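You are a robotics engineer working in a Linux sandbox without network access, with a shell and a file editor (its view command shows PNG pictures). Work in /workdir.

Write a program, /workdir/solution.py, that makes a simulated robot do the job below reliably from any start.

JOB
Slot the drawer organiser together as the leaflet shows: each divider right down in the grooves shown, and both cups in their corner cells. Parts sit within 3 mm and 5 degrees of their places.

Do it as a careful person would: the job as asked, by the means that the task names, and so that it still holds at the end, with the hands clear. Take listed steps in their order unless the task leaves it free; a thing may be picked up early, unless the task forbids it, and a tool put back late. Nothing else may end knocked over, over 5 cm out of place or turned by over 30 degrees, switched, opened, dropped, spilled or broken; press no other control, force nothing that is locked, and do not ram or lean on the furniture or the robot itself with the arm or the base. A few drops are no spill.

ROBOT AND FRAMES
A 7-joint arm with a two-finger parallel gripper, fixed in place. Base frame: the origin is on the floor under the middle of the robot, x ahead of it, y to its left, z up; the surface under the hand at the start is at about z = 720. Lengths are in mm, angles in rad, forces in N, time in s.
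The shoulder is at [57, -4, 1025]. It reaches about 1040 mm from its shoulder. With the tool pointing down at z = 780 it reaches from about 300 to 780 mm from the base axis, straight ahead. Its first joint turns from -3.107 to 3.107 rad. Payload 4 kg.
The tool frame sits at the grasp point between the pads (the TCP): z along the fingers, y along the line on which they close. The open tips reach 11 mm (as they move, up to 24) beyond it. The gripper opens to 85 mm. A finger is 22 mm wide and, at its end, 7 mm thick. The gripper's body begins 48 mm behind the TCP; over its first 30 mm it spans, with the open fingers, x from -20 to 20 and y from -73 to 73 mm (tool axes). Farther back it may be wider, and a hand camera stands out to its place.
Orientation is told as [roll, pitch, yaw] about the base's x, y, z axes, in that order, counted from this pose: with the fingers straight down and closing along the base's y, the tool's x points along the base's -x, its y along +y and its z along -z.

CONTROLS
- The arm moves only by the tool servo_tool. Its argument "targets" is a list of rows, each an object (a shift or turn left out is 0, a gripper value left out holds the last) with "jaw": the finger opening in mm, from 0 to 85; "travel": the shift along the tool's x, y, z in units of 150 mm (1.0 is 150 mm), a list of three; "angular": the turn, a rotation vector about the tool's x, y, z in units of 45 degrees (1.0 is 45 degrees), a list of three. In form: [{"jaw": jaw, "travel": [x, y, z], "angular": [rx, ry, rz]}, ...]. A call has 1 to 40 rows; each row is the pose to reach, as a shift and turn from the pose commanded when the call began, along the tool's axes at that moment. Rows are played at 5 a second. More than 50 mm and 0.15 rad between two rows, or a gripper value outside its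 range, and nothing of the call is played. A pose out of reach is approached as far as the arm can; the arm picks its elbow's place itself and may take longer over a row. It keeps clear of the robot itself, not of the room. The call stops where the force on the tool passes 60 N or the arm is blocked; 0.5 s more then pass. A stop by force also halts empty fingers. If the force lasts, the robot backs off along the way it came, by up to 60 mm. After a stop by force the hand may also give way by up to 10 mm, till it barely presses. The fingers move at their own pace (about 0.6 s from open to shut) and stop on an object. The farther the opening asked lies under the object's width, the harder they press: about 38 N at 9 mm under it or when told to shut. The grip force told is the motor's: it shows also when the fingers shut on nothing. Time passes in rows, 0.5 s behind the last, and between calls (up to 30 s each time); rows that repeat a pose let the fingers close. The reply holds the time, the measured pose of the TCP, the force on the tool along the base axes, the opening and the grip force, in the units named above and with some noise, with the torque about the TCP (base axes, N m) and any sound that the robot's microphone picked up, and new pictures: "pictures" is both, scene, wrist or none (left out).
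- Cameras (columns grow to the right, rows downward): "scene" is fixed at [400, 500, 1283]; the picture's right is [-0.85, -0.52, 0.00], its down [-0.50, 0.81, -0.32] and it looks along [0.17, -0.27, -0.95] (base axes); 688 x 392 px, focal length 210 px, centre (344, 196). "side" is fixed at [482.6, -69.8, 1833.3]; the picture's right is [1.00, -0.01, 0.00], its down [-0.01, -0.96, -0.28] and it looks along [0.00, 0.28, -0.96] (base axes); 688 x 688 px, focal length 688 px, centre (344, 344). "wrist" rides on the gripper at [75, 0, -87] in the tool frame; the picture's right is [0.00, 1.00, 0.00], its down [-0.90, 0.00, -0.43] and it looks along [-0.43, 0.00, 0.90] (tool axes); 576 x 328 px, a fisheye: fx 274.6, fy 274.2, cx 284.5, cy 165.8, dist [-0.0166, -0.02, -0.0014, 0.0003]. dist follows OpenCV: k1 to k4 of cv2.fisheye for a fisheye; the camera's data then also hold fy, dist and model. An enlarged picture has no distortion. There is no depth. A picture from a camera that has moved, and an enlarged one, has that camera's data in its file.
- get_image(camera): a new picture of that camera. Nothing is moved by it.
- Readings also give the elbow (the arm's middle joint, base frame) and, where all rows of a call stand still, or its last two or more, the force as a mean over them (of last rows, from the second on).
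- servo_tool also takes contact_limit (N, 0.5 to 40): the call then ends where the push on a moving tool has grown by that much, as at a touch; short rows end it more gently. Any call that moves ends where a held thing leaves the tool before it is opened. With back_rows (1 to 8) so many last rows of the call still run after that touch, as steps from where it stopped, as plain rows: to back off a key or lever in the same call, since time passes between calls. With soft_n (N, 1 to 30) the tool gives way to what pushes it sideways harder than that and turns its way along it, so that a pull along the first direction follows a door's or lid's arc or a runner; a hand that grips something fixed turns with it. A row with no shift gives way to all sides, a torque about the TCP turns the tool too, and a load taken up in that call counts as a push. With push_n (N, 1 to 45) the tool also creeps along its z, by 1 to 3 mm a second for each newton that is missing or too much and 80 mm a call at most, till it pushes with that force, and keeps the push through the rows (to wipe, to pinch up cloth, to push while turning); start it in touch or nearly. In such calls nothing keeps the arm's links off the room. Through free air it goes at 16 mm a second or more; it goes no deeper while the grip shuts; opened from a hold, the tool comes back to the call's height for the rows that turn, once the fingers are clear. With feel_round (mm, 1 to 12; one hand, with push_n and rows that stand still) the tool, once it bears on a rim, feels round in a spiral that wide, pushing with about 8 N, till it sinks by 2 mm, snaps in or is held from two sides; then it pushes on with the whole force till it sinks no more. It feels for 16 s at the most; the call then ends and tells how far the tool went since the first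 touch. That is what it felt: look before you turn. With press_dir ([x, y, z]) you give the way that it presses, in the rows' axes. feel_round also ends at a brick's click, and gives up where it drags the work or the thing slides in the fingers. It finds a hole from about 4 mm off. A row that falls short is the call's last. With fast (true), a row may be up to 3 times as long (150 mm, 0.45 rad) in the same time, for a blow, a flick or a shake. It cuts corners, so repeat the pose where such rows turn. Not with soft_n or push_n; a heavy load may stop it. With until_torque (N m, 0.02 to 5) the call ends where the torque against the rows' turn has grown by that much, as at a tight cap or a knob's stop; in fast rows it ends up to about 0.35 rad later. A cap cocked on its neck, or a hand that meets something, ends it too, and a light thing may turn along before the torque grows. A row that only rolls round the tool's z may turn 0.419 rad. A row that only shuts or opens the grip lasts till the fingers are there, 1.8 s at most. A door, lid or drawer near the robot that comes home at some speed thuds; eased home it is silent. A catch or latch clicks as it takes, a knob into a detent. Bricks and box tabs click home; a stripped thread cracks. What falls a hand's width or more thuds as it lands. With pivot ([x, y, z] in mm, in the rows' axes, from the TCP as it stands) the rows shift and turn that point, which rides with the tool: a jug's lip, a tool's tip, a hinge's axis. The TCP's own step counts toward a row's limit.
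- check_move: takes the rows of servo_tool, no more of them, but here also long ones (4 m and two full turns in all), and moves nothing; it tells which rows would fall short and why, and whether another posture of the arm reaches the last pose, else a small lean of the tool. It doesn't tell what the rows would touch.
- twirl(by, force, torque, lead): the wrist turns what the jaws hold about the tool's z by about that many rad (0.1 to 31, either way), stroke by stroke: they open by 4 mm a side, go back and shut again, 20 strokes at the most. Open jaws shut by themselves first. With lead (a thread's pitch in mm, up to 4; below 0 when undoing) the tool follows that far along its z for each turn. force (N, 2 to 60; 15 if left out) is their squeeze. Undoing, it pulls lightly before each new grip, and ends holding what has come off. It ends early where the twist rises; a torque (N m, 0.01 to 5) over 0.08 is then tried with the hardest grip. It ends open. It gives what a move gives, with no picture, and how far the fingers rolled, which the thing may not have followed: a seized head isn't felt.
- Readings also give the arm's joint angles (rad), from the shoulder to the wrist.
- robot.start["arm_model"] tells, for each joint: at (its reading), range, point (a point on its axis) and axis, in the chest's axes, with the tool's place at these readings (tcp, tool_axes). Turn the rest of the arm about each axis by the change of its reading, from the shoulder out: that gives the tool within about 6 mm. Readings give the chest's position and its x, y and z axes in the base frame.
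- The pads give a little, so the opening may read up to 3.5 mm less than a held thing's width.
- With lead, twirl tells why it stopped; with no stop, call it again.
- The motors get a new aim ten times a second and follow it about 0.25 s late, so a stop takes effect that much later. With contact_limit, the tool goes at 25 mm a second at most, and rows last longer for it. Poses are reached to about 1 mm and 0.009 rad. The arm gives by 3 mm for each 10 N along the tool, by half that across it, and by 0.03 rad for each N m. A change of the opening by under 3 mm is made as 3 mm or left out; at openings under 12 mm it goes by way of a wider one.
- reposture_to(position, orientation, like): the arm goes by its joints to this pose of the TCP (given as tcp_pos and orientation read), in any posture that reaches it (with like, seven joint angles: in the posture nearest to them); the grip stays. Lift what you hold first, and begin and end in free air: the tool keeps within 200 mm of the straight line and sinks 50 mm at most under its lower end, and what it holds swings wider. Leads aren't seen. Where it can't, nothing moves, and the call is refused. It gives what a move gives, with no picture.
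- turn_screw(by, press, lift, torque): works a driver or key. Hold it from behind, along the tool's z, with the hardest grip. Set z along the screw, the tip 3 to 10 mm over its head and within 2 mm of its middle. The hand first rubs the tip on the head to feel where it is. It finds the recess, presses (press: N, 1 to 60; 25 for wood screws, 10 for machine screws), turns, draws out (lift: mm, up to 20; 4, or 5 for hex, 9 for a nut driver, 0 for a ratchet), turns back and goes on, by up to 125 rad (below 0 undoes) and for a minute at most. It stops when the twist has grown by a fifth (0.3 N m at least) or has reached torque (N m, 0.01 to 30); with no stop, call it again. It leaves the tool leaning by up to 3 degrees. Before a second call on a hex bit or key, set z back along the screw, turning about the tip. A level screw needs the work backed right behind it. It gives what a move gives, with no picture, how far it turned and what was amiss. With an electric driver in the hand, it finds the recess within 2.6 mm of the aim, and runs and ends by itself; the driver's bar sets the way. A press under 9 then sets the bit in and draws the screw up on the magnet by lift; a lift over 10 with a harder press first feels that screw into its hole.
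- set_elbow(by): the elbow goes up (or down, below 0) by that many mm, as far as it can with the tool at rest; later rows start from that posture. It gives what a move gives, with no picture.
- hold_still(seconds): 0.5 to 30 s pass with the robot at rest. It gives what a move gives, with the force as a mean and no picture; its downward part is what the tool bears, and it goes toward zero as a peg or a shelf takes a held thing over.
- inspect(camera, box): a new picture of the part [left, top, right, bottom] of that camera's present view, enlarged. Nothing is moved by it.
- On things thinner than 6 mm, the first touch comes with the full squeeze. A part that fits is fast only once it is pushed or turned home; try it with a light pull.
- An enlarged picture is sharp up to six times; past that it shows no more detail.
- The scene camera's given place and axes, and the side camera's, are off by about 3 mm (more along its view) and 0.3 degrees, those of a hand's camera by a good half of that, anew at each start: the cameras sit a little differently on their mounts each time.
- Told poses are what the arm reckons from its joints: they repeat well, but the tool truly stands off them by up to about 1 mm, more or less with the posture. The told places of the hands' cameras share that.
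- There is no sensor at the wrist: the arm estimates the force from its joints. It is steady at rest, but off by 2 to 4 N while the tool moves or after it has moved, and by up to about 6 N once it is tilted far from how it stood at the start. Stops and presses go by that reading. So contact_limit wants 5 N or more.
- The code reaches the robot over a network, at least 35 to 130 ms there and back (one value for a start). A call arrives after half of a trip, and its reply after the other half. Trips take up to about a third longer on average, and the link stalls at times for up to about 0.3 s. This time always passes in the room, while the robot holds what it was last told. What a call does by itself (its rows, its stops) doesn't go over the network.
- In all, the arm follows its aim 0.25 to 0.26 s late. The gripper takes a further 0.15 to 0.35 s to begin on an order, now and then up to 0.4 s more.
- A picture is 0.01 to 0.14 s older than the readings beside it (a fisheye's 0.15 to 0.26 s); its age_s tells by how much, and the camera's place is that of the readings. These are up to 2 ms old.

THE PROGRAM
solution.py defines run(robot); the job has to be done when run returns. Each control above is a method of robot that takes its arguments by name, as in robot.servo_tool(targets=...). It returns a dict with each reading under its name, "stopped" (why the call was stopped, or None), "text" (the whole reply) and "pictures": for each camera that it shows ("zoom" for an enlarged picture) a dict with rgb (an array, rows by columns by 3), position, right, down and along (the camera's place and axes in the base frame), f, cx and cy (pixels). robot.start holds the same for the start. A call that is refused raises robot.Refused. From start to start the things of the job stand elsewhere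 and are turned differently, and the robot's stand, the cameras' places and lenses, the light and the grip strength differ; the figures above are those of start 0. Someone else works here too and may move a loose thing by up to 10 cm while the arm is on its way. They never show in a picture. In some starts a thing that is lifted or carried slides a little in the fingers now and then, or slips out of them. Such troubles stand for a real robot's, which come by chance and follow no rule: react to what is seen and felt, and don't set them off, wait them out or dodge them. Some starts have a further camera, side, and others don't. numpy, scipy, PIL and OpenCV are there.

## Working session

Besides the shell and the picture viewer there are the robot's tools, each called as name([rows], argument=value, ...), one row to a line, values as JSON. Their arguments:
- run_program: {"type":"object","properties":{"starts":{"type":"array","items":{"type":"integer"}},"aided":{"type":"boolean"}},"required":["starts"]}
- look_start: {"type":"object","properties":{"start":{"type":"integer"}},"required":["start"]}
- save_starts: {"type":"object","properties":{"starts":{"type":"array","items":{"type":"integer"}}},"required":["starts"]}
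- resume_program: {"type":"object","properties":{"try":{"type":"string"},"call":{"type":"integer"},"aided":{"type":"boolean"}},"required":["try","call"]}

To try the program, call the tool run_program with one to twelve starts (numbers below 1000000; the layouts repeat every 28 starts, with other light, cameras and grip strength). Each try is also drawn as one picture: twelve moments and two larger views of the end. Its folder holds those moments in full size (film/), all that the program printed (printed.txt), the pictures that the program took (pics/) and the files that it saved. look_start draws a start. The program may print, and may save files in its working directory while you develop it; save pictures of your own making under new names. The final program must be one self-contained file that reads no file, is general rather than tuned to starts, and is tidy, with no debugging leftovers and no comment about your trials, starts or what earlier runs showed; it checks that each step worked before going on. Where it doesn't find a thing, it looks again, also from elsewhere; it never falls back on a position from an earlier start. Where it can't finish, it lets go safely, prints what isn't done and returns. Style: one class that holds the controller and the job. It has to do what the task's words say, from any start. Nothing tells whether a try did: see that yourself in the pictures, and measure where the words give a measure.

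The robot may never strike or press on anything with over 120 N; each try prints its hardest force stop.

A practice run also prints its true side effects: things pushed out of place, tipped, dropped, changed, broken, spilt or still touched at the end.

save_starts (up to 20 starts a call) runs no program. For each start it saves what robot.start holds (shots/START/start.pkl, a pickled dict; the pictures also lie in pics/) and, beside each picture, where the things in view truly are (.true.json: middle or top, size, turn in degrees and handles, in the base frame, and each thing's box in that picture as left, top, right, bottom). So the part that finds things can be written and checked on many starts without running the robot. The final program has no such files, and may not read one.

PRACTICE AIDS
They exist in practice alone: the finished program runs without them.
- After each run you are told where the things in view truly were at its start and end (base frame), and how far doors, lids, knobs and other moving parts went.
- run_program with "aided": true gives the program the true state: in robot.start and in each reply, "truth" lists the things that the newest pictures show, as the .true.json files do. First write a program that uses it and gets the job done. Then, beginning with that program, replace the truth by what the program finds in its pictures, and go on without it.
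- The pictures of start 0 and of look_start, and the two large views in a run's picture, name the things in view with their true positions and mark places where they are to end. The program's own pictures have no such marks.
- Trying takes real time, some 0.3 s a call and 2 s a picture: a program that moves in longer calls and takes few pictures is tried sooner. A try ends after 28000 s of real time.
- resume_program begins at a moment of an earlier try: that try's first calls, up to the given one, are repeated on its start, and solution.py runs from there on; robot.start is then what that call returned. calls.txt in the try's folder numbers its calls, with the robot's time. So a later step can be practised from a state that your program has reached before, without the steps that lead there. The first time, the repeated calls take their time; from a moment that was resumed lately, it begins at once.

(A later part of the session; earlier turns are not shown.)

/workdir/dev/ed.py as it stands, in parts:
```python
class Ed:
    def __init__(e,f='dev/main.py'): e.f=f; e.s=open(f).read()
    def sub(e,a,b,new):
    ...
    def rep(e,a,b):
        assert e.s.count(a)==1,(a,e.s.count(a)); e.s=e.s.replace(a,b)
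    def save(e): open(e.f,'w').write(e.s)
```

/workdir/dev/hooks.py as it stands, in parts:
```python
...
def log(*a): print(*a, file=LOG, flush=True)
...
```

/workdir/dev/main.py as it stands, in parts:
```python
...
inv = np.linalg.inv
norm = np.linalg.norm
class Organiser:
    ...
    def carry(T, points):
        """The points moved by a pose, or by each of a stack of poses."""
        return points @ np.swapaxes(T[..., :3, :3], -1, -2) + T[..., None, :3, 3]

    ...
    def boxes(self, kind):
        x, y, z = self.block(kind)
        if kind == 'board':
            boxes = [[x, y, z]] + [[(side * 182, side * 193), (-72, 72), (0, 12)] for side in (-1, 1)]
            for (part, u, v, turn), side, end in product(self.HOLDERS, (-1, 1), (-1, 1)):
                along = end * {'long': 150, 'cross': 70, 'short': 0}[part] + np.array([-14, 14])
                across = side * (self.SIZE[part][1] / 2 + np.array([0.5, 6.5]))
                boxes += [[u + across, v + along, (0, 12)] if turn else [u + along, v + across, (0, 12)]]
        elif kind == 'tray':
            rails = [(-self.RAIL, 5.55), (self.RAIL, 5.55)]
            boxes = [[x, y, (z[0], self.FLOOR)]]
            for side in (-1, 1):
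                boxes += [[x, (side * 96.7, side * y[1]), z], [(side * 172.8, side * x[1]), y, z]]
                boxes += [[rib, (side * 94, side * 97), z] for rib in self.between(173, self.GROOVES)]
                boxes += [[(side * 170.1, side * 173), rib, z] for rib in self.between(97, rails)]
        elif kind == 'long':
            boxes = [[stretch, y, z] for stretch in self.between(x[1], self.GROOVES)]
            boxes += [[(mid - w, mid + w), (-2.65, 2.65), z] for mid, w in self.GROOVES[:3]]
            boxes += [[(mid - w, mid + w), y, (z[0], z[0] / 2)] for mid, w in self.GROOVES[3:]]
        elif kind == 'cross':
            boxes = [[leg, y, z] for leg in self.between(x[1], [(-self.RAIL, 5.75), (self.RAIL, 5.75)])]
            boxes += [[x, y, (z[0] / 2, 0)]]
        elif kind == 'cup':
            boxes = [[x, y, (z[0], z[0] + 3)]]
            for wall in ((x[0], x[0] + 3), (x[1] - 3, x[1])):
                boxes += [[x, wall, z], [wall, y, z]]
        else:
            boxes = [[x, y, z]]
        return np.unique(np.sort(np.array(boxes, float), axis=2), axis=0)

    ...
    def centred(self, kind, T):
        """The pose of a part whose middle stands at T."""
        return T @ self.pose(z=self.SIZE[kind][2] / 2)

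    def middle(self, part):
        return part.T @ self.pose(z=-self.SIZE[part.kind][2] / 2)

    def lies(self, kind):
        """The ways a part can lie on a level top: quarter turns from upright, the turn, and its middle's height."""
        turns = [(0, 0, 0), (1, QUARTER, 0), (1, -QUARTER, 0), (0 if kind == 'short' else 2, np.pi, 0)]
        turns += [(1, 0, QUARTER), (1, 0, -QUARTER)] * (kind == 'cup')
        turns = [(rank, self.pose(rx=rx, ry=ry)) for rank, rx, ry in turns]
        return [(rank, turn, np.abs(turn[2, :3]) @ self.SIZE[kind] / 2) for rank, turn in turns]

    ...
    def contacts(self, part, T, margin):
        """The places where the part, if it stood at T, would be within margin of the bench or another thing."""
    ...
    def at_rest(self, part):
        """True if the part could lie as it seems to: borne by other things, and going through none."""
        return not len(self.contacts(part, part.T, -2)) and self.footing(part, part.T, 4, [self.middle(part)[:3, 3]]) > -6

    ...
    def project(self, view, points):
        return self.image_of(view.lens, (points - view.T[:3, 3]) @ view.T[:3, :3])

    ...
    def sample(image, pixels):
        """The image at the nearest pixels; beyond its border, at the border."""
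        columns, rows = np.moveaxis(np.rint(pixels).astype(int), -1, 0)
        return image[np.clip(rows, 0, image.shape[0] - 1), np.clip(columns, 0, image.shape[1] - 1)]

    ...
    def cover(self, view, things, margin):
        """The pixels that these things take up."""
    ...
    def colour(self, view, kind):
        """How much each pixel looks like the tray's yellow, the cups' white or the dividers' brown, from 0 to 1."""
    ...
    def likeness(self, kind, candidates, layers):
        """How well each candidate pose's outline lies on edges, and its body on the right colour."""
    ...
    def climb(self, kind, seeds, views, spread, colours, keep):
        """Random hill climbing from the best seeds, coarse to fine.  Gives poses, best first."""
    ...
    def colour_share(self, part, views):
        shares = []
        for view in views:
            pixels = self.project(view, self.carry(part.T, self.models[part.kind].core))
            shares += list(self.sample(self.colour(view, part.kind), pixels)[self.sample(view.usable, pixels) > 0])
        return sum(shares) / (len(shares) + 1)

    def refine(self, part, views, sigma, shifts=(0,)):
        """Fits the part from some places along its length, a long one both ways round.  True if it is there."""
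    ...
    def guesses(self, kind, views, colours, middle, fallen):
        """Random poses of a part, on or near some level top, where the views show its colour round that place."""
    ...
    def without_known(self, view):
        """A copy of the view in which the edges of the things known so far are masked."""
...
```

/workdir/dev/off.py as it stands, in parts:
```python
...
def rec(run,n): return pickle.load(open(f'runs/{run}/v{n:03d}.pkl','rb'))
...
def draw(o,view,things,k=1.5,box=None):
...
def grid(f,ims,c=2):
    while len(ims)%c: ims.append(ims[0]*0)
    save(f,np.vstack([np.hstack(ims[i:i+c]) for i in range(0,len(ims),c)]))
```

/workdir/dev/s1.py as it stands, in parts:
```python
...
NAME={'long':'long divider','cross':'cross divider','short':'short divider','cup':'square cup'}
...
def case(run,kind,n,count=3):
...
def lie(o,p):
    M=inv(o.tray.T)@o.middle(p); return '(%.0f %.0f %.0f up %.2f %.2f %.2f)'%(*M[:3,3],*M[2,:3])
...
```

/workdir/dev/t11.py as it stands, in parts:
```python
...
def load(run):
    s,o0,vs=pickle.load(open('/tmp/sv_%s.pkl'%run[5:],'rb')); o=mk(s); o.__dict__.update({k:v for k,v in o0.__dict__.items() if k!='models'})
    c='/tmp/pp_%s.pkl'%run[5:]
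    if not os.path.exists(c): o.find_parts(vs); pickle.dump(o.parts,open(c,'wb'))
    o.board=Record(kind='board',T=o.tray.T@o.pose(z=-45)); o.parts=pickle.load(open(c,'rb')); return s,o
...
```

View /tmp/a.png

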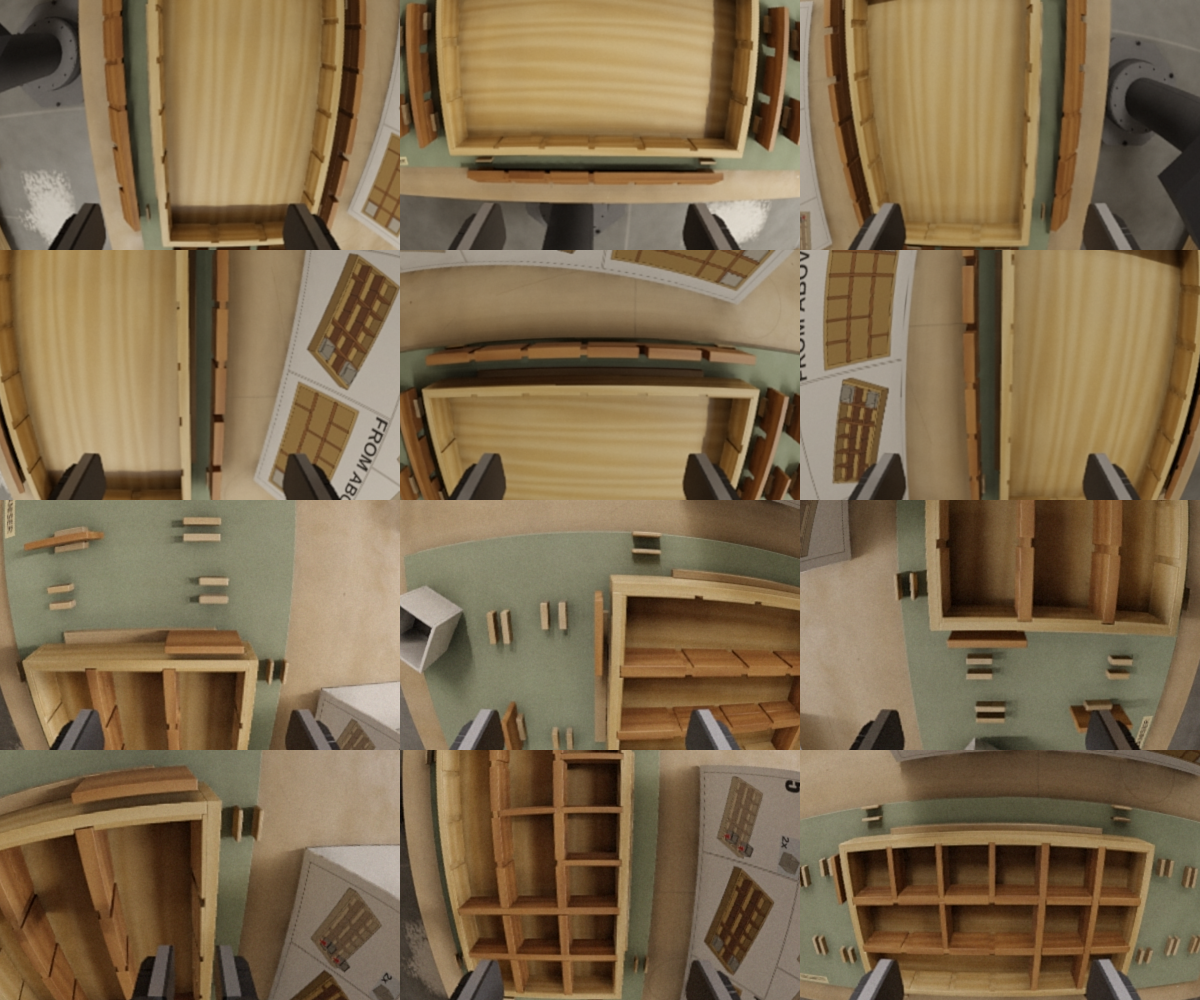

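```bash
cd /workdir; export OMP_NUM_THREADS=1 OPENBLAS_NUM_THREADS=1; cat > dev/s2.py <<'EOF'
# build the offline case set for fallen parts: views + true middle
from s1 import *
import re,os
out=[]
for run in sorted(glob.glob('runs/018*')+glob.glob('runs/021*')+glob.glob('runs/02[2-9]*')):
    run=os.path.basename(run)
    for m in re.finditer(r'^seek (\w+) v(\d+) (.*)$',open(f'runs/{run}/printed.txt').read(),re.M):
        kind,n=m[1],int(m[2])
        d=[rec(run,k) for k in range(n-2,n+1)]
        o=Organiser.__new__(Organiser); tray=d[-1]['tray']
        tr=[np.array(t['centre']) for x in d for t in x['truth'] or [] if t['name']==NAME[kind]]
        tr=[c for c in tr if all(norm(c-o.middle(p)[:3,3])>8 for p in d[-1]['parts'] if p.kind==kind)]
        near=np.mean([(inv(tray.T)@x['tool'])[:3,3] for x in d],0)
        tr=sorted([(inv(tray.T)@np.r_[c,1])[:3] for c in tr],key=lambda c:norm(c[:2]-near[:2]))
        out.append((run,kind,n-2,near,tr[0] if tr else None,m[3]))
pickle.dump(out,open('dev/cases.pkl','wb'))
for i,c in enumerate(out):
    f=re.findall(r'-?[\d.]+',c[5]); e=norm(np.array(f[:3],float)-c[4]) if len(f)>3 and c[4] is not None else -1
    print(i,c[0][-3:],c[1],c[2],'h%.0f'%c[3][2],c[4] is not None and c[4].round().astype(int),c[4] is not None and 'off%.0f'%norm(c[4][:2]-c[3][:2]),'e%.0f'%e,end=' | ')
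EOF
python3 dev/s2.py
```

```text
0 162 long 9 h110 [  0 -16   5] off17 e0 | 1 162 short 53 h110 [196  50 -25] off75 e1 | 2 162 short 69 h110 [-166 -101   20] off75 e1 | 3 162 cup 83 h110 [-79 -62  15] off103 e1 | 4 163 long 15 h110 [  0  34 -20] off2 e2 | 5 163 short 31 h110 [-264   51  -25] off108 e2 | 6 163 short 59 h110 [ 30 -61   6] off109 e177 | 7 163 short 63 h110 [ 30 -61   6] off177 e177 | 8 163 short 67 h110 [ 30 -61   6] off177 e24 | 9 164 long 15 h110 [  9 146 -31] off114 e55 | 10 165 cross 21 h110 [165  -3  19] off108 e1 | 11 165 short 43 h110 [-274  -53  -13] off105 e1 | 12 165 short 59 h110 [  4  -4 -37] off51 e0 | 13 166 long 15 h110 [  0 134 -25] off24 e1 | 14 166 cross 25 h110 [203   0 -25] off48 e1 | 15 166 cross 35 h110 [  42 -170  -47] off44 e0 | 16 166 short 49 h110 [-247   61  -25] off113 e1 | 17 166 short 77 h110 [-45 -65 -10] off67 e1 | 18 166 cup 89 h110 [ 5 80 27] off106 e1 | 19 167 long 15 h110 [-4 34  0] off5 e1 | 20 167 short 37 h110 [-224   66  -25] off105 e298 | 21 167 short 48 h110 [-224   66  -25] off231 e182 | 22 167 short 52 h110 [-224   66  -25] off183 e474 | 23 167 short 73 h110 [320 -54 -25] off96 e0 | 24 167 short 83 h110 [-224   66  -25] off475 e385 | 25 167 short 87 h110 [-224   66  -25] off382 e101 | 26 167 short 91 h110 [-224   66  -25] off93 e1 | 27 167 cup 110 h110 [-44 -18  27] off124 e2 | 28 163 long 9 h190 [   2 -192  -52] off108 e1 | 29 163 long 12 h150 [   2 -192  -52] off22 e1 | 30 163 short 48 h190 [-79  62   6] off21 e2 | 31 163 short 51 h110 [-79  62   6] off1 e1 | 32 163 short 67 h190 [  3   0 -17] off38 e1 | 33 163 short 70 h110 [  3   0 -17] off1 e1 | 34 163 short 80 h190 [298 -54 -25] off63 e2 | 35 163 short 83 h110 [298 -54 -25] off3 e2 | 36 163 cup 93 h190 [-34  67  12] off85 e1 | 37 163 cup 96 h110 [-34  67  12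] off1 e1 | 38 164 long 15 h190 [ -1 116 -15] off33 e1 | 39 164 long 18 h150 [ -1 116 -15] off6 e1 | 40 164 cross 39 h190 [-228    1  -25] off2 e1 | 41 164 cross 42 h110 [-228    1  -25] off0 e1 | 42 164 short 71 h190 [195  22 -18] off61 e2 | 43 164 short 74 h110 [195  22 -18] off3 e3 | 44 164 short 86 h190 [344 -53 -19] off31 e2 | 45 164 short 89 h110 [344 -53 -19] off2 e1 | 46 164 short 99 h190 [-257 -123  -42] off5 e1 | 47 164 short 102 h110 [-257 -123  -42] off1 e1 | 48 164 short 106 h190 [-224 -110  -42] off7 e2 | 49 164 short 109 h110 [-224 -110  -42] off2 e2 | 50 164 cup 124 h190 [207  60  -8] off66 e7 | 51 164 cup 127 h110 [207  60  -8] off6 e1 | 52 164 cup 131 h190 [207  60  -8] off2 e2 | 53 164 cup 134 h110 [207  60  -8] off1 e2 | 54 164 cup 144 h190 [-277 -118  -18] off2 e2 | 55 164 cup 147 h110 [-277 -118  -18] off2 e2 | 56 164 cup 153 h190 [207  60  -8] off3 e1 | 57 164 cup 156 h110 [207  60  -8] off1 e2 | 58 164 cup 161 h190 [207  60  -8] off3 e2 | 59 164 cup 164 h110 [207  60  -8] off1 e185 | 60 164 cup 167 h190 [207  60  -8] off208 e6 | 61 164 cup 170 h110 [207  60  -8] off5 e185 | 62 164 cup 173 h190 [207  60  -8] off256 e249 | 63 164 cup 176 h110 [207  60  -8] off237 e202 | 64 164 cup 180 h190 [207  60  -8] off59 e1 | 65 164 cup 183 h110 [207  60  -8] off1 e186 | 66 164 cup 187 h190 [207  60  -8] off106 e2 | 67 164 cup 190 h110 [207  60  -8] off2 e1 | 68 164 cup 195 h190 [207  60  -8] off2 e1 | 69 164 cup 198 h110 [207  60  -8] off1 e2 | 70 164 cup 210 h190 [-334 -118  -19] off2 e1 | 71 164 cup 213 h110 [-334 -118  -19] off2 e2 | 72 164 cup 219 h206 [-329 -109  -18] off10 e0 | 73 164 cup 222 h110 [-329 -109  -18] off1 e1 | 74 164 cup 226 h190 [-327 -110  -18] off1 e1 | 75 164 cup 229 h110 [-327 -110  -18] off1 e1 | 76 165 cross 21 h190 [199  -1 -31] off16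 e2 | 77 165 cross 24 h110 [199  -1 -31] off1 e2 | 78 165 short 54 h190 [141  74 -10] off73 e2 | 79 165 short 57 h110 [141  74 -10] off1 e1 | 80 165 short 69 h190 [-195  -76  -25] off70 e1 | 81 165 short 72 h110 [-195  -76  -25] off0 e0 | 82 165 short 82 h190 [-257 -130  -25] off2 e0 | 83 165 short 85 h110 [-257 -130  -25] off0 e1 | 84 165 cup 99 h190 [-16  -1 -14] off25 e1 | 85 165 cup 102 h110 [-16  -1 -14] off1 e1 | 86 169 cross 21 h190 [99 -2 19] off49 e1 | 87 169 cross 24 h110 [99 -2 19] off0 e1 | 88 169 short 46 h190 [-87  62   6] off28 e3 | 89 169 short 49 h110 [-87  62   6] off1 e1 | 90 169 short 65 h190 [300 -55 -34] off45 e1 | 91 169 short 68 h110 [300 -55 -34] off0 e1 | 92 169 short 78 h190 [244 -55 -33] off8 e2 | 93 169 short 81 h110 [244 -55 -33] off1 e1 | 94 169 cup 97 h190 [-18   1   8] off57 e2 | 95 169 cup 100 h110 [-18   1   8] off1 e1 | 96 170 long 9 h190 [  -1 -155  -39] off96 e265 | 97 170 long 12 h150 [  -1 -155  -39] off257 e-1 | 98 170 long 15 h190 [  -1 -155  -39] off224 e25 | 99 170 long 18 h150 [  -1 -155  -39] off24 e-1 | 100 170 long 21 h190 [  -1 -155  -39] off65 e272 | 101 170 long 24 h150 [  -1 -155  -39] off256 e15 | 102 170 long 34 h190 [  -1 -155  -39] off10 e124 | 103 170 long 37 h150 [  -1 -155  -39] off122 e123 | 104 170 long 40 h190 [  -1 -155  -39] off225 e13 | 105 170 long 43 h150 [  -1 -155  -39] off12 e124 | 106 170 long 46 h190 [  -1 -155  -39] off64 e-1 | 107 170 long 49 h190 [  -1 -155  -39] off349 e-1 | 108 170 long 52 h190 [  -1 -155  -39] off287 e2 | 109 170 long 55 h150 [  -1 -155  -39] off1 e-1 | 110 170 long 58 h188 [  -1 -155  -39] off334 e-1 | 111 170 long 61 h190 [  -1 -155  -39] off288 e2 | 112 170 long 64 h150 [  -1 -155  -39] off1 e124 | 113 171 long 15 h190 [ 9 85  0] off53 e1 | 114 171 long 18 h150 [ 9 85  0] off1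 e1 | 115 171 short 40 h190 [-189   62  -17] off54 e11 | 116 171 short 43 h110 [-189   62  -17] off6 e79 | 117 171 short 47 h190 [-189   62  -17] off77 e-1 | 118 171 short 50 h190 [-189   62  -17] off189 e22 | 119 171 short 53 h110 [-189   62  -17] off10 e-1 | 120 171 short 56 h190 [-189   62  -17] off242 e-1 | 121 171 short 59 h189 [-189   62  -17] off90 e-1 | 122 171 short 62 h190 [-189   62  -17] off177 e-1 | 123 171 short 65 h187 [-189   62  -17] off452 e-1 | 124 171 short 68 h190 [-189   62  -17] off492 e-1 | 125 171 short 90 h190 [ 56 -16   3] off55 e1 | 126 171 short 93 h110 [ 56 -16   3] off1 e1 | 127 171 short 104 h190 [-189   62  -17] off189 e23 | 128 171 short 107 h110 [-189   62  -17] off7 e7 | 129 171 short 110 h190 [-189   62  -17] off242 e-1 | 130 171 short 113 h190 [-189   62  -17] off90 e-1 | 131 171 short 116 h190 [-189   62  -17] off177 e240 | 132 171 short 119 h110 [-189   62  -17] off239 e33 | 133 171 short 122 h187 [-189   62  -17] off452 e352 | 134 171 short 125 h110 [-189   62  -17] off350 e-1 | 135 171 short 128 h190 [-189   62  -17] off493 e348 | 136 171 short 131 h110 [-189   62  -17] off347 e209 | 
```

```bash
cd /workdir; export OMP_NUM_THREADS=1 OPENBLAS_NUM_THREADS=1; cat > dev/s3.py <<'EOF'
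from s1 import *
C=pickle.load(open('dev/cases.pkl','rb'))
def local(o,kind,vs,tr):
    colours=[o.colour(v,kind)*np.where(o.cover(v,o.parts,2),0.7,1) for v in vs]
    ws=[o.without_known(v) for v in vs]
    R=Rotation.random(20000,random_state=1).as_matrix()
    if kind=='long': R=Rotation.from_euler('xyz',o.random.uniform(-1,1,(20000,3))*[np.pi,.05,.05]).as_matrix()
    M=np.tile(np.eye(4),(len(R),1,1)); M[:,:3,:3]=R; M[:,:3,3]=tr
    seeds=o.centred(kind,o.tray.T@M)
    Ts=o.climb(kind,seeds,ws,np.array((1,1,1,.1,.02 if kind=='long' else .1,.02 if kind=='long' else .1)),colours,keep=64)
    layers=[(v,cv2.GaussianBlur(v.field,(0,0),.6)*1.24,c) for v,c in zip(ws,colours)]
    return Ts,o.likeness(kind,Ts,layers),ws,colours,layers
if __name__=='__main__':
  ims=[]
  for i in map(int,sys.argv[1:]):
    run,kind,n,near,tr,_=C[i]
    o,vs,near,_=case(run,kind,n)
    Ts,sc,ws,colours,layers=local(o,kind,vs,tr)
    p=Record(kind=kind,T=Ts[0],step=None); best=None
    for flip in [t for r,t,_ in o.lies(kind) if r>(kind!='cup')]+[np.eye(4)]:
        q=Record(kind=kind,T=o.centred(kind,o.middle(p)@flip),step=None)
        ok=o.refine(q,ws,(3,3,3,.1,.1,.1),(0,-4,4))
        print(i,kind,lie(o,q),'like %.2f'%sc[0],ok,'q%.2f/%d col %.2f'%(q.quality,q.seen,o.colour_share(q,ws)),'rest',o.at_rest(q),len(o.contacts(q,q.T,-2)))
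        if best is None or q.quality>best.quality: best=q
    s=o.guesses(kind,ws,colours,near,True); T=o.climb(kind,s,ws,np.array((6,5,5,.12,)+(min(8/o.SIZE[kind][0],.15),)*2),colours,keep=240)
    print('   search',len(s),lie(o,Record(kind=kind,T=T[0])),o.likeness(kind,T[:3],layers))
    ims+=[draw(o,v,[best],1)[:250,88:488] for v in ws]
  grid('/tmp/a.png',ims,3)
EOF
python3 dev/s3.py 109 116 59 55
```

```text
109 long (-1 -154 -39 up -0.00 0.59 -0.81) like 1.38 True q0.76/1696 col 0.99 rest False 12
109 long (-1 -154 -39 up -0.00 -0.59 0.81) like 1.38 True q0.61/1747 col 0.99 rest False 12
   search 11300 (2 -153 -39 up -0.03 -0.59 0.81) [1.38 1.37 1.37]
116 short (-189 61 -17 up 0.00 -0.01 1.00) like 1.28 True q0.85/305 col 0.97 rest False 20
   search 30000 (-189 61 -17 up 0.02 -0.02 1.00) [1.26 1.25 1.25]
59 cup (209 59 -8 up 0.99 0.13 -0.01) like 1.40 False q0.58/809 col 0.90 rest False 43
59 cup (210 58 -8 up 0.99 -0.12 -0.00) like 1.40 True q0.64/772 col 0.73 rest False 38
59 cup (209 59 -8 up 0.99 0.00 -0.13) like 1.40 True q0.83/828 col 0.80 rest False 24
59 cup (209 59 -8 up -0.13 0.01 0.99) like 1.40 False q0.53/823 col 0.98 rest False 42
59 cup (210 59 -9 up 0.12 0.00 -0.99) like 1.40 True q0.70/890 col 0.98 rest False 38
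59 cup (209 59 -8 up 0.99 -0.00 0.14) like 1.40 True q0.75/866 col 0.97 rest False 42
   search 30000 (209 60 -7 up 0.00 -0.99 0.14) [1.37 1.36 1.36]
55 cup (-276 -118 -17 up -0.00 1.00 -0.03) like 1.46 True q0.63/879 col 0.77 rest True 0
55 cup (-276 -119 -17 up -0.00 -1.00 0.00) like 1.46 True q0.84/864 col 0.55 rest True 0
55 cup (-276 -119 -18 up -0.00 -0.01 -1.00) like 1.46 True q0.92/908 col 0.71 rest True 0
55 cup (-277 -119 -17 up -1.00 0.00 -0.01) like 1.46 True q0.72/899 col 0.52 rest True 0
55 cup (-275 -118 -17 up 1.00 -0.00 -0.01) like 1.46 True q0.74/898 col 0.66 rest True 0
55 cup (-276 -119 -18 up -0.00 0.01 1.00) like 1.46 True q0.83/944 col 0.98 rest True 0
   search 30000 (-276 -118 -18 up 0.00 -0.01 1.00) [1.46 1.46 1.45]
```

View /tmp/a.png

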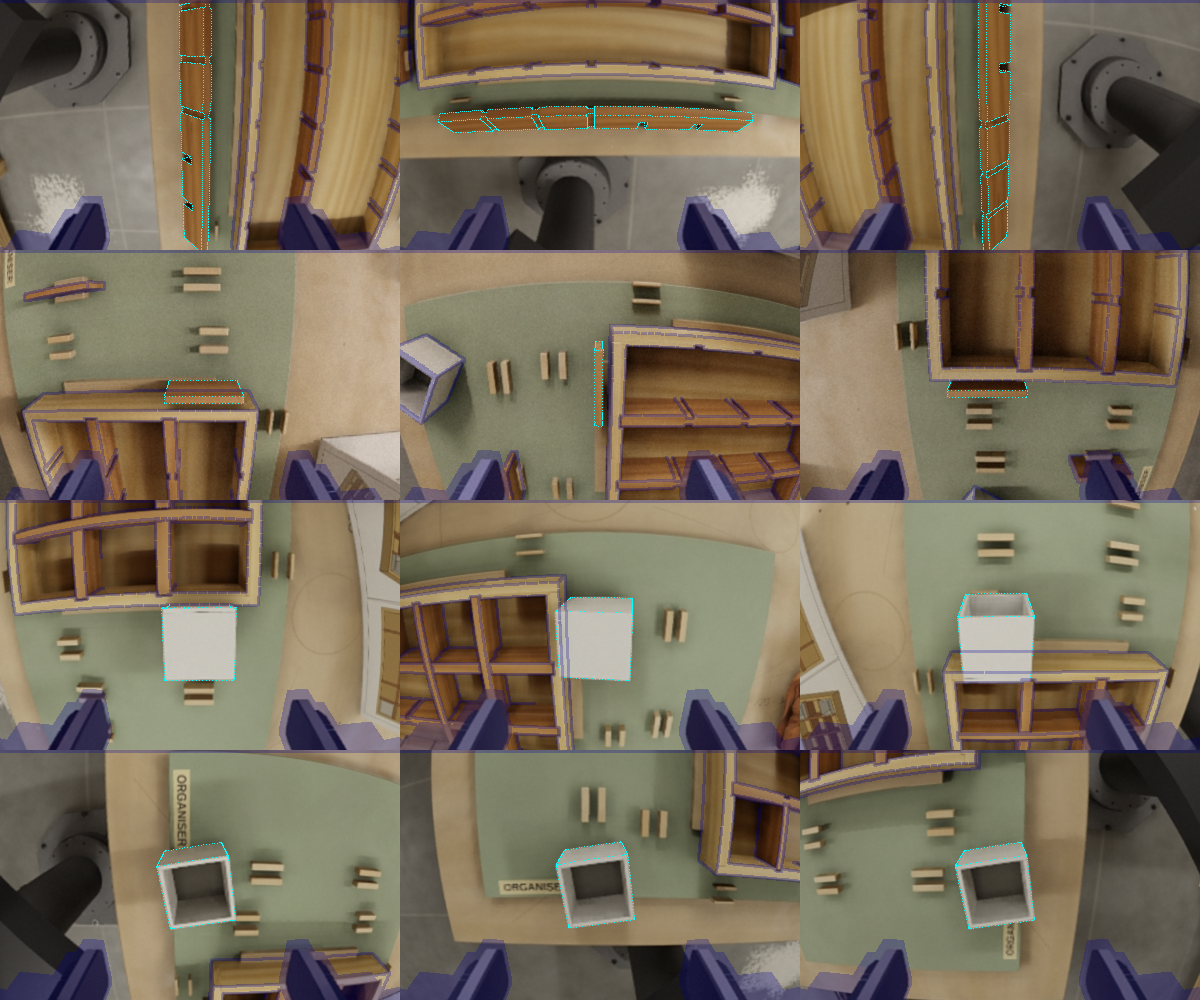

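```bash
cd /workdir; export OMP_NUM_THREADS=1 OPENBLAS_NUM_THREADS=1; cat > dev/b1.py <<'EOF'
from s1 import *
C=pickle.load(open('dev/cases.pkl','rb'))
ims=[]
for i,k,box in ((116,0,(130,0,430,190)),(116,1,(130,0,430,190)),(59,2,(200,0,500,190)),(109,1,(100,20,400,210))):
    run,kind,n,near,tr,_=C[i]
    o,vs,near,_=case(run,kind,n)
    v=vs[k]; v.usable[:]=1
    ims.append(draw(o,v,[o.board],2.5,box))
grid('/tmp/a.png',ims,2)
EOF
python3 dev/b1.py
```

```text
Traceback (most recent call last):
  File "/workdir/dev/b1.py", line 8, in <module>
    ims.append(draw(o,v,[o.board],2.5,box))
               ~~~~^^^^^^^^^^^^^^^^^^^^^^^
  File "/workdir/dev/off.py", line 27, in draw
    else: im[y,x]=(0,255,255)
          ~~^^^^^
IndexError: index 820 is out of bounds for axis 0 with size 820
```

View /tmp/a.png

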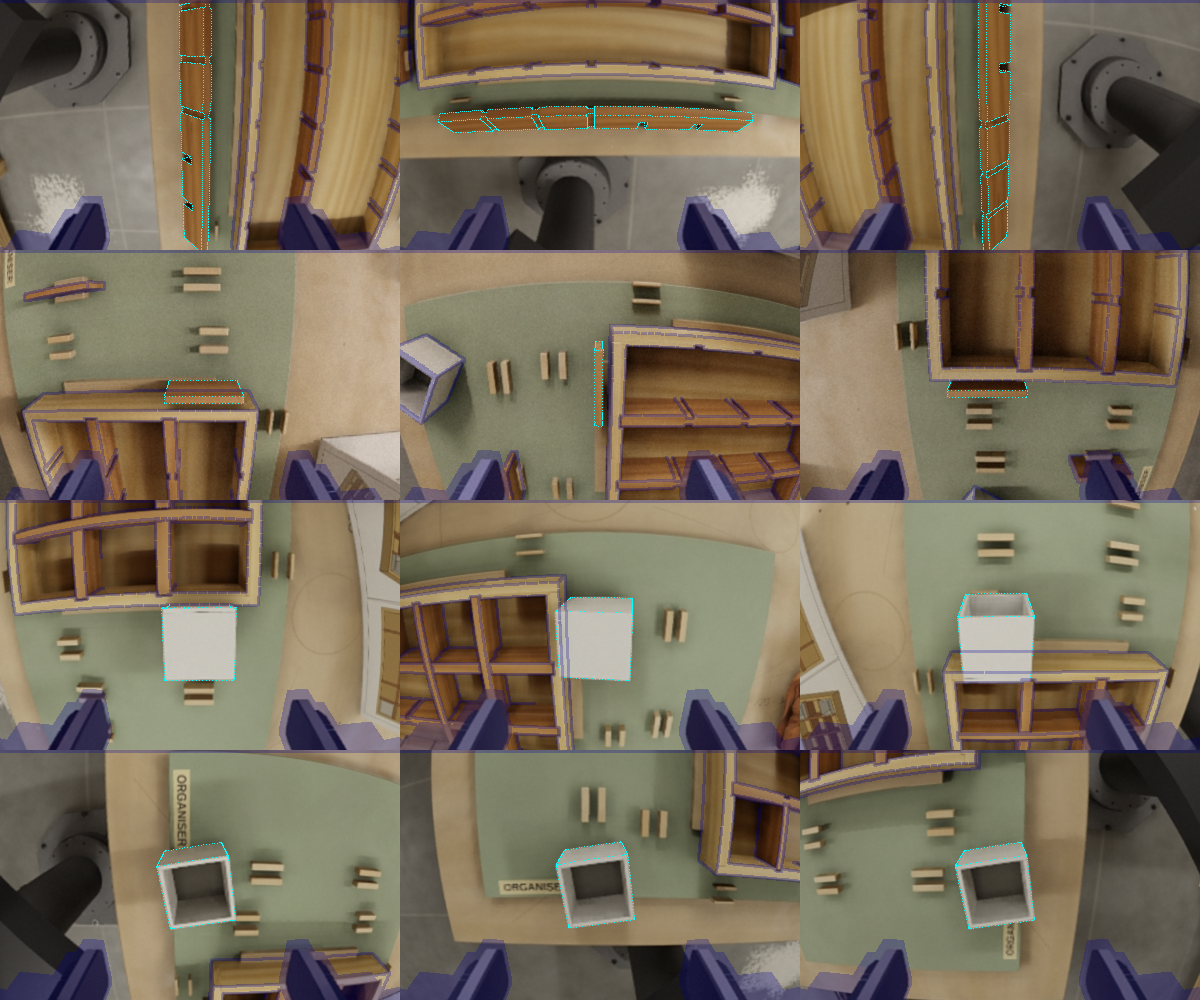

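```bash
cd /workdir; export OMP_NUM_THREADS=1 OPENBLAS_NUM_THREADS=1; sed -i 's/; v.usable\[:\]=1//' dev/b1.py; python3 dev/b1.py
```

```text
(no output)
```

View /tmp/a.png

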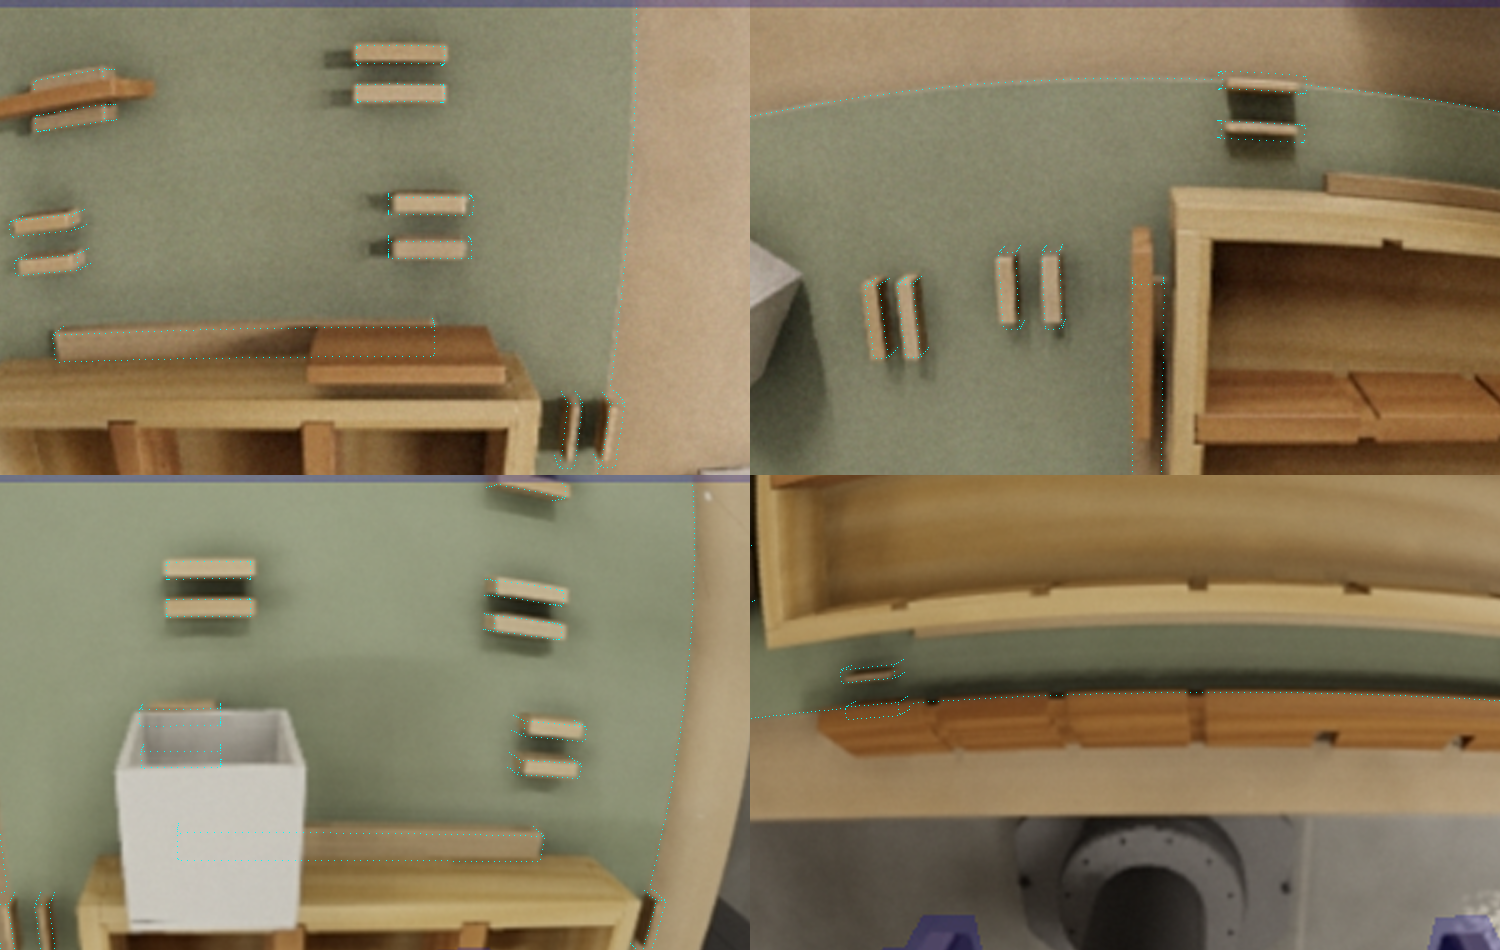

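```bash
cd /workdir; export OMP_NUM_THREADS=1 OPENBLAS_NUM_THREADS=1; cat > dev/b2.py <<'EOF'
from s1 import *
from scipy.optimize import minimize
C=pickle.load(open('dev/cases.pkl','rb'))
V=[]
for i in (116,59,55,109,101,47,91,35,81,79,43,39,114,41,77):
    run,kind,n,near,tr,_=C[i]
    o,vs,near,_=case(run,kind,n)
    for v in vs:
        v.usable[o.cover(v,[o.tray]+o.parts,1)]=0
        g=np.log(v.sharp+20); v.g=np.dstack([cv2.Sobel(g,cv2.CV_32F,1,0),cv2.Sobel(g,cv2.CV_32F,0,1)])/8
        V.append((v,o.board.T))
def score(boxes):
    s=0
    for b in boxes:
        (x0,x1),(y0,y1),z=b; t=np.linspace(.1,.9,9)
        P=np.concatenate([np.c_[x0+t*(x1-x0),y+0*t,z+0*t] for y in (y0,y1)]+[np.c_[x+0*t,y0+t*(y1-y0),z+0*t] for x in (x0,x1)])
        W=np.repeat([[1,0,0],[0,1,0]],18,0)
        for v,T in V:
            if norm(o.carry(T,P[:1])[0]-v.T[:3,3])>330: continue
            p=o.project(v,o.carry(T,P)); d=o.project(v,o.carry(T,P+W))-p; d/=norm(d,axis=1,keepdims=True)
            u=o.sample(v.usable,p); g=cv2.remap(v.g[...,:3].copy(),p[None].astype('f4'),None,1)[0]*-d[:,1:]+cv2.remap(v.g[...,3:].copy(),p[None].astype('f4'),None,1)[0]*d[:,:1] if u.any() else np.zeros((len(p),3))
            s+=(u*np.minimum(norm(g,axis=1),.25)).sum()
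    return s
for v,_ in V: v.ga,v.gb=v.g[...,:3].copy(),v.g[...,3:].copy()
S=(-1,1)
F={'endrail':(lambda p:[[sorted((s*p[0],s*p[1])),(-p[2],p[2]),p[3]] for s in S],[182,194,72,8]),
   'siderail':(lambda p:[[(-p[2],p[2]),sorted((s*p[0],s*p[1])),p[3]] for s in S],[106,118,126,8]),
   'longholder':(lambda p:[[(e*p[0]-p[1],e*p[0]+p[1]),sorted((s*134+k*p[2],s*134+k*p[3])),p[4]] for s in S for e in S for k in S],[150,12.5,6,9,12]),
   'crossholder':(lambda p:[[sorted((s*228+k*p[2],s*228+k*p[3])),(e*p[0]-p[1],e*p[0]+p[1]),p[4]] for s in S for e in S for k in S],[70,12.5,4.8,10.8,12]),
   'shortholder':(lambda p:[[sorted((u+k*p[2],u+k*p[3])),((p[0] if w else p[5])-p[1],(p[0] if w else p[5])+p[1]),p[4]] for u,w in ((-280,1),(-280,0),(280,1),(280,0),(335,0)) for k in S],[60,14,3.8,9.8,12,-54.5])}
for name,(f,p) in F.items():
    p=np.array(p,float); best=score(f(p))
    for step in (1,1,.5,.25):
        for i in range(len(p)):
            for d in (-step,step):
                while True:
                    q=p.copy(); q[i]+=d; s=score(f(q))
                    if s<=best: break
                    p,best=q,s
    print(name,p,round(best),flush=True)
EOF
sed -i 's/v.g\[...,:3\].copy(),p/v.ga,p/; s/v.g\[...,3:\].copy(),p/v.gb,p/' dev/b2.py; time python3 dev/b2.py
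```

```text
endrail [187.5  192.25  73.     7.  ] 81
siderail [112.  112.  125.5   8. ] 54
longholder [150.    11.25   5.75   5.75  10.5 ] 476
crossholder [70.   12.    4.8  10.8  11.75] 735
shortholder [ 59.75  15.     3.8   10.05  11.5  -55.25] 580
real	0m11.517s
user	0m10.685s
sys	0m0.598s
```

```bash
cd /workdir; export OMP_NUM_THREADS=1 OPENBLAS_NUM_THREADS=1; cat dev/ed.py; cat > dev/e5.py <<'EOF'
from ed import Ed
e=Ed('dev/main.py')
e.rep("""            boxes = [[x, y, z]] + [[(side * 182, side * 193), (-72, 72), (0, 12)] for side in (-1, 1)]
""","""            boxes = [[x, y, z]]
            for side in (-1, 1):
                boxes += [[(side * 181, side * 193), (-73, 73), (0, 8)], [(-126, 126), (side * 105, side * 117), (0, 8)]]
""")
e.rep("""                along = end * {'long': 150, 'cross': 70, 'short': 0}[part] + np.array([-14, 14])
                across = side * (self.SIZE[part][1] / 2 + np.array([0.5, 6.5]))
""","""                place, half, thickness = {'long': (150, 12, 3), 'cross': (70, 12, 6), 'short': (0, 15, 6)}[part]
                along = end * place + np.array([-half, half])
                across = side * (self.SIZE[part][1] / 2 + 0.8 + np.array([0, thickness]))
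""")
e.save()
EOF
python3 dev/e5.py; cat > dev/b1.py <<'EOF'
from s1 import *
C=pickle.load(open('dev/cases.pkl','rb'))
ims=[]
for i,k,box in ((116,1,(230,0,430,130)),(59,1,(100,10,300,140)),(59,2,(300,70,500,200)),(109,1,(100,40,300,170))):
    run,kind,n,near,tr,_=C[i]
    o,vs,near,_=case(run,kind,n)
    v=vs[k]
    ims.append(draw(o,v,[o.board],3,box))
grid('/tmp/a.png',ims,2)
EOF
python3 dev/b1.py
```

```text
class Ed:
    def __init__(e,f='dev/main.py'): e.f=f; e.s=open(f).read()
    def sub(e,a,b,new):
        i=e.s.index(a); j=e.s.index(b,i); e.s=e.s[:i]+new+e.s[j:]
    def rep(e,a,b):
        assert e.s.count(a)==1,(a,e.s.count(a)); e.s=e.s.replace(a,b)
    def save(e): open(e.f,'w').write(e.s)
```

View /tmp/a.png

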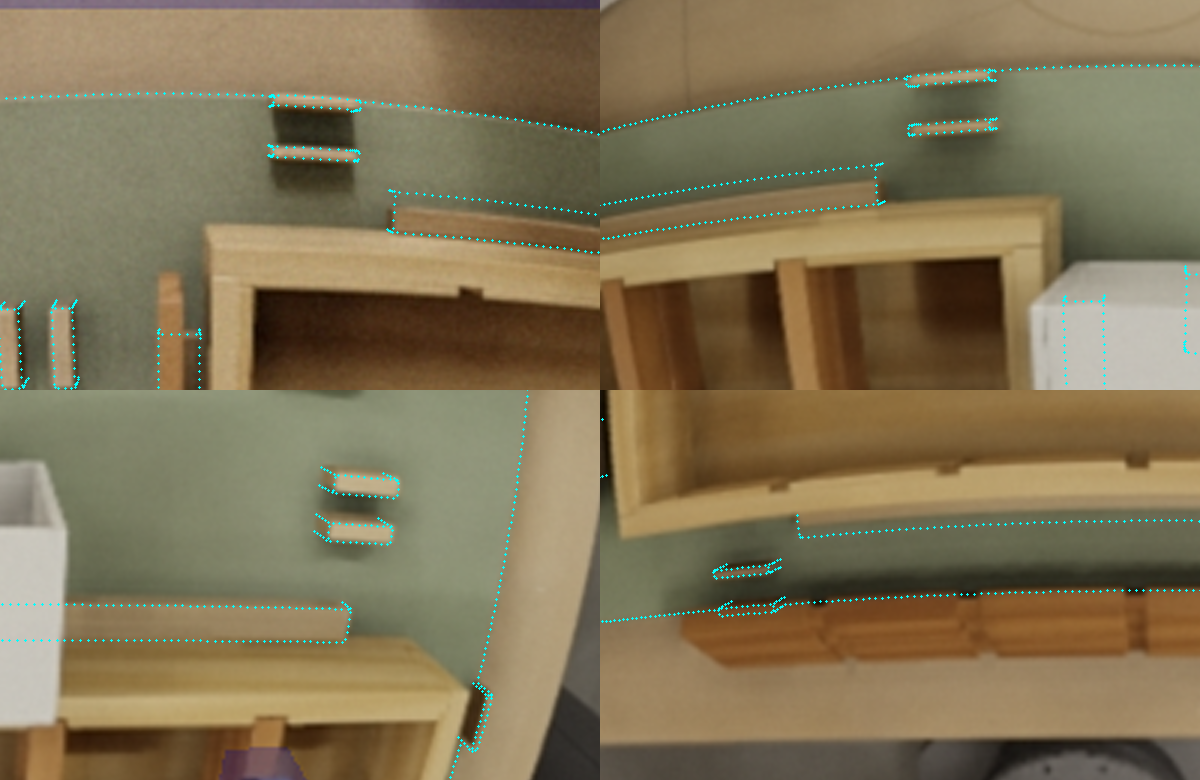

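```bash
cd /workdir; awk '/^seek cup v136/,/^seek cup v146/' runs/021_start164/log.txt | cut -c1-200 | head -70
```

```text
seek cup v136 (207 59 -6 up -1.00 0.00 -0.02) q 0.67 153s
pick ('cup', 143.1, 66, 0) call 474
    plan cup (207 59 -6 up -1.00 0.00 -0.02) cost 13.7 left 1 w 52 tilt 34 1s
  view 137 call 476 tool [-341.5 105.5 69.2 | 0.1 0.3 -103.63] trayq 0.69/655 drift [-0.1 -0.6 -0.2 | 0.0 -0.0 0.07]
    refine cup True q 0.96/314 col 0.95 [-340.6 104.4 8.5 | 0.2 0.1 -13.54] 
    play 478 13 {'contact_limit': 10} stop: None F [1.2, -0.4, 0.7] gap 82.0 err [-0.1 -0.1 0.9 | 0.1 -0.0 0.22] q 
  picked True 51.6 [-0.1 0.0 9.5 | -0.0 0.0 -90.00]
    play 482 17 {} stop: None F [-0.4, -1.1, 0.6] gap 51.6 err [0.6 0.9 1.1 | 0.1 0.1 -0.26] q [ 0.9  0.6 -0.5  2.   0.4  0.7 -0.9]
  view 138 call 483 tool [-226.2 -119.8 47.3 | 0.1 0.1 -91.10] trayq 0.81/457 drift [-0.0 -0.6 0.6 | 0.0 -0.0 -0.02]
    refine cup True q 0.85/262 col 0.94 [-226.0 -120.3 37.8 | 0.4 -0.2 -1.01] [-0.5 0.9 8.9 | 0.0 0.4 89.93]
    hold True change [0.9 -0.5 0.7 | 0.3 -0.2 0.07] now [-0.5 0.9 8.9 | 0.0 0.4 89.93]
    play 485 6 {'contact_limit': 8} stop: stopped in row 6: the force on the tool  F [-0.2, -2.5, 2.5] gap 51.6 err [0.1 0.1 -4.0 | 0.2 0.1 0.21] q 
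setdown cup (-228 -121 -18 up 0.00 -0.00 1.00) call 487
pick ('cup', 143.1, 66, 0) call 487
    plan cup (207 59 -6 up -1.00 0.00 -0.02) cost 13.7 left 1 w 52 tilt 34 1s
  view 139 call 489 tool [-227.3 -120.9 68.8 | 0.1 -0.0 -91.11] trayq 0.86/489 drift [-0.2 -0.3 0.2 | 0.0 -0.0 -0.02]
    refine cup True q 0.97/314 col 0.95 [-228.1 -120.8 8.2 | 0.1 0.2 -1.64] 
    play 491 13 {'contact_limit': 10} stop: None F [1.2, -1.1, 2.0] gap 82.4 err [-0.7 0.3 0.1 | -0.2 -0.1 0.01] q 
  picked True 51.6 [0.5 0.0 9.0 | 0.1 0.1 90.00]
  view 140 call 496 tool [-269.0 -117.3 48.3 | -0.0 0.0 -79.06] trayq 0.78/531 drift [-0.2 -0.9 0.7 | 0.0 -0.0 -0.01]
    refine cup True q 0.88/261 col 0.94 [-269.0 -117.3 39.3 | 0.1 0.1 10.85] [0.2 0.9 8.2 | -0.1 0.1 -89.90]
    hold True change [0.9 -0.4 0.8 | -0.0 0.0 -0.10] now [0.2 0.9 8.2 | -0.1 0.1 -89.90]
    play 498 6 {'contact_limit': 8} stop: stopped in row 6: the force on the tool  F [0.2, -1.0, 2.1] gap 51.6 err [0.3 -0.9 -3.5 | 0.2 0.1 0.06] q 
setdown cup (-269 -117 -18 up 0.00 -0.00 1.00) call 500
pick ('cup', 143.1, 66, 0) call 500
    plan cup (207 59 -6 up -1.00 0.00 -0.02) cost 13.7 left 1 w 52 tilt 34 1s
  view 141 call 502 tool [-268.8 -117.4 68.8 | -0.1 0.1 -79.01] trayq 0.77/563 drift [-0.4 -0.7 0.4 | 0.0 -0.0 0.00]
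    refine cup True q 0.95/314 col 0.95 [-269.2 -116.7 8.4 | 0.1 0.1 10.98] 
    play 504 13 {'contact_limit': 10} stop: None F [0.7, -1.6, 2.6] gap 82.4 err [0.0 0.1 -0.1 | -0.0 -0.1 0.04] q 
  picked True 51.6 [0.1 0.0 9.3 | 0.1 0.1 90.00]
  view 142 call 509 tool [-265.0 -115.0 48.6 | 0.1 -0.3 -21.05] trayq 0.57/435 drift [0.3 -0.9 0.4 | 0.0 0.0 0.01]
    refine cup True q 0.97/262 col 0.94 [-264.8 -115.0 39.2 | 0.0 -0.1 68.86] [-0.4 1.0 9.0 | -0.1 0.2 -89.91]
    hold True change [1.0 -0.5 0.3 | 0.1 0.1 -0.09] now [-0.4 1.0 9.0 | -0.1 0.2 -89.91]
    play 511 6 {'contact_limit': 8} stop: stopped in row 6: the force on the tool  F [-0.6, -0.8, 2.5] gap 51.6 err [0.8 -0.3 -4.2 | 0.0 0.1 0.17] q 
setdown cup (-267 -116 -18 up -0.00 -0.00 1.00) call 513
pick ('cup', 143.1, 66, 0) call 513
    plan cup (207 59 -6 up -1.00 0.00 -0.02) cost 13.7 left 1 w 52 tilt 34 1s
  view 143 call 515 tool [-266.2 -114.3 68.8 | 0.3 -0.2 -20.99] trayq 0.68/552 drift [0.7 -1.2 -0.1 | -0.0 0.0 0.04]
    refine cup True q 0.92/314 col 0.95 [-267.9 -115.9 8.4 | 0.4 0.1 68.90] 
    play 517 13 {'contact_limit': 10} stop: None F [1.6, -1.2, 2.5] gap 82.4 err [0.3 -0.7 0.5 | 0.3 0.0 -0.10] q 
  picked True 51.6 [-0.3 0.0 8.4 | 0.0 -0.0 -90.00]
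    play 521 10 {} stop: stopped in row 10: the held thing left t F [0.0, -1.0, 2.1] gap 42.4 err [0.1 0.2 0.6 | -0.1 0.1 0.38] q [ 0.8  0.8 -0.9  1.9  0.8  0.9  0.4]
STOP 521 stopped in row 10: the held thing left the tool; the commanded pose is now the measured one
setdown cup (-277 -119 -18 up -0.00 -0.00 1.00) call 521
FORGET cup (-276 -118 11 up 0.00 0.00 1.00) view 143 call 521
  view 144 call 523 tool [-275.2 -118.6 190.5 | -0.1 -0.0 0.22] trayq 0.59/817 drift [0.5 -0.7 -0.3 | 0.0 0.0 0.09]
  view 145 call 525 tool [-276.2 -117.9 189.3 | 0.1 0.2 -90.04] trayq 0.72/696 drift [-0.6 -0.4 0.0 | 0.0 -0.0 0.04]
  view 146 call 527 tool [-276.0 -118.1 190.3 | 0.1 -0.1 179.75] trayq 0.71/513 drift [0.3 0.7 0.4 | -0.1 0.0 -0.01]
seek cup v146 (-276 -119 -18 up 0.00 -0.00 -1.00) q 0.95 12s
```

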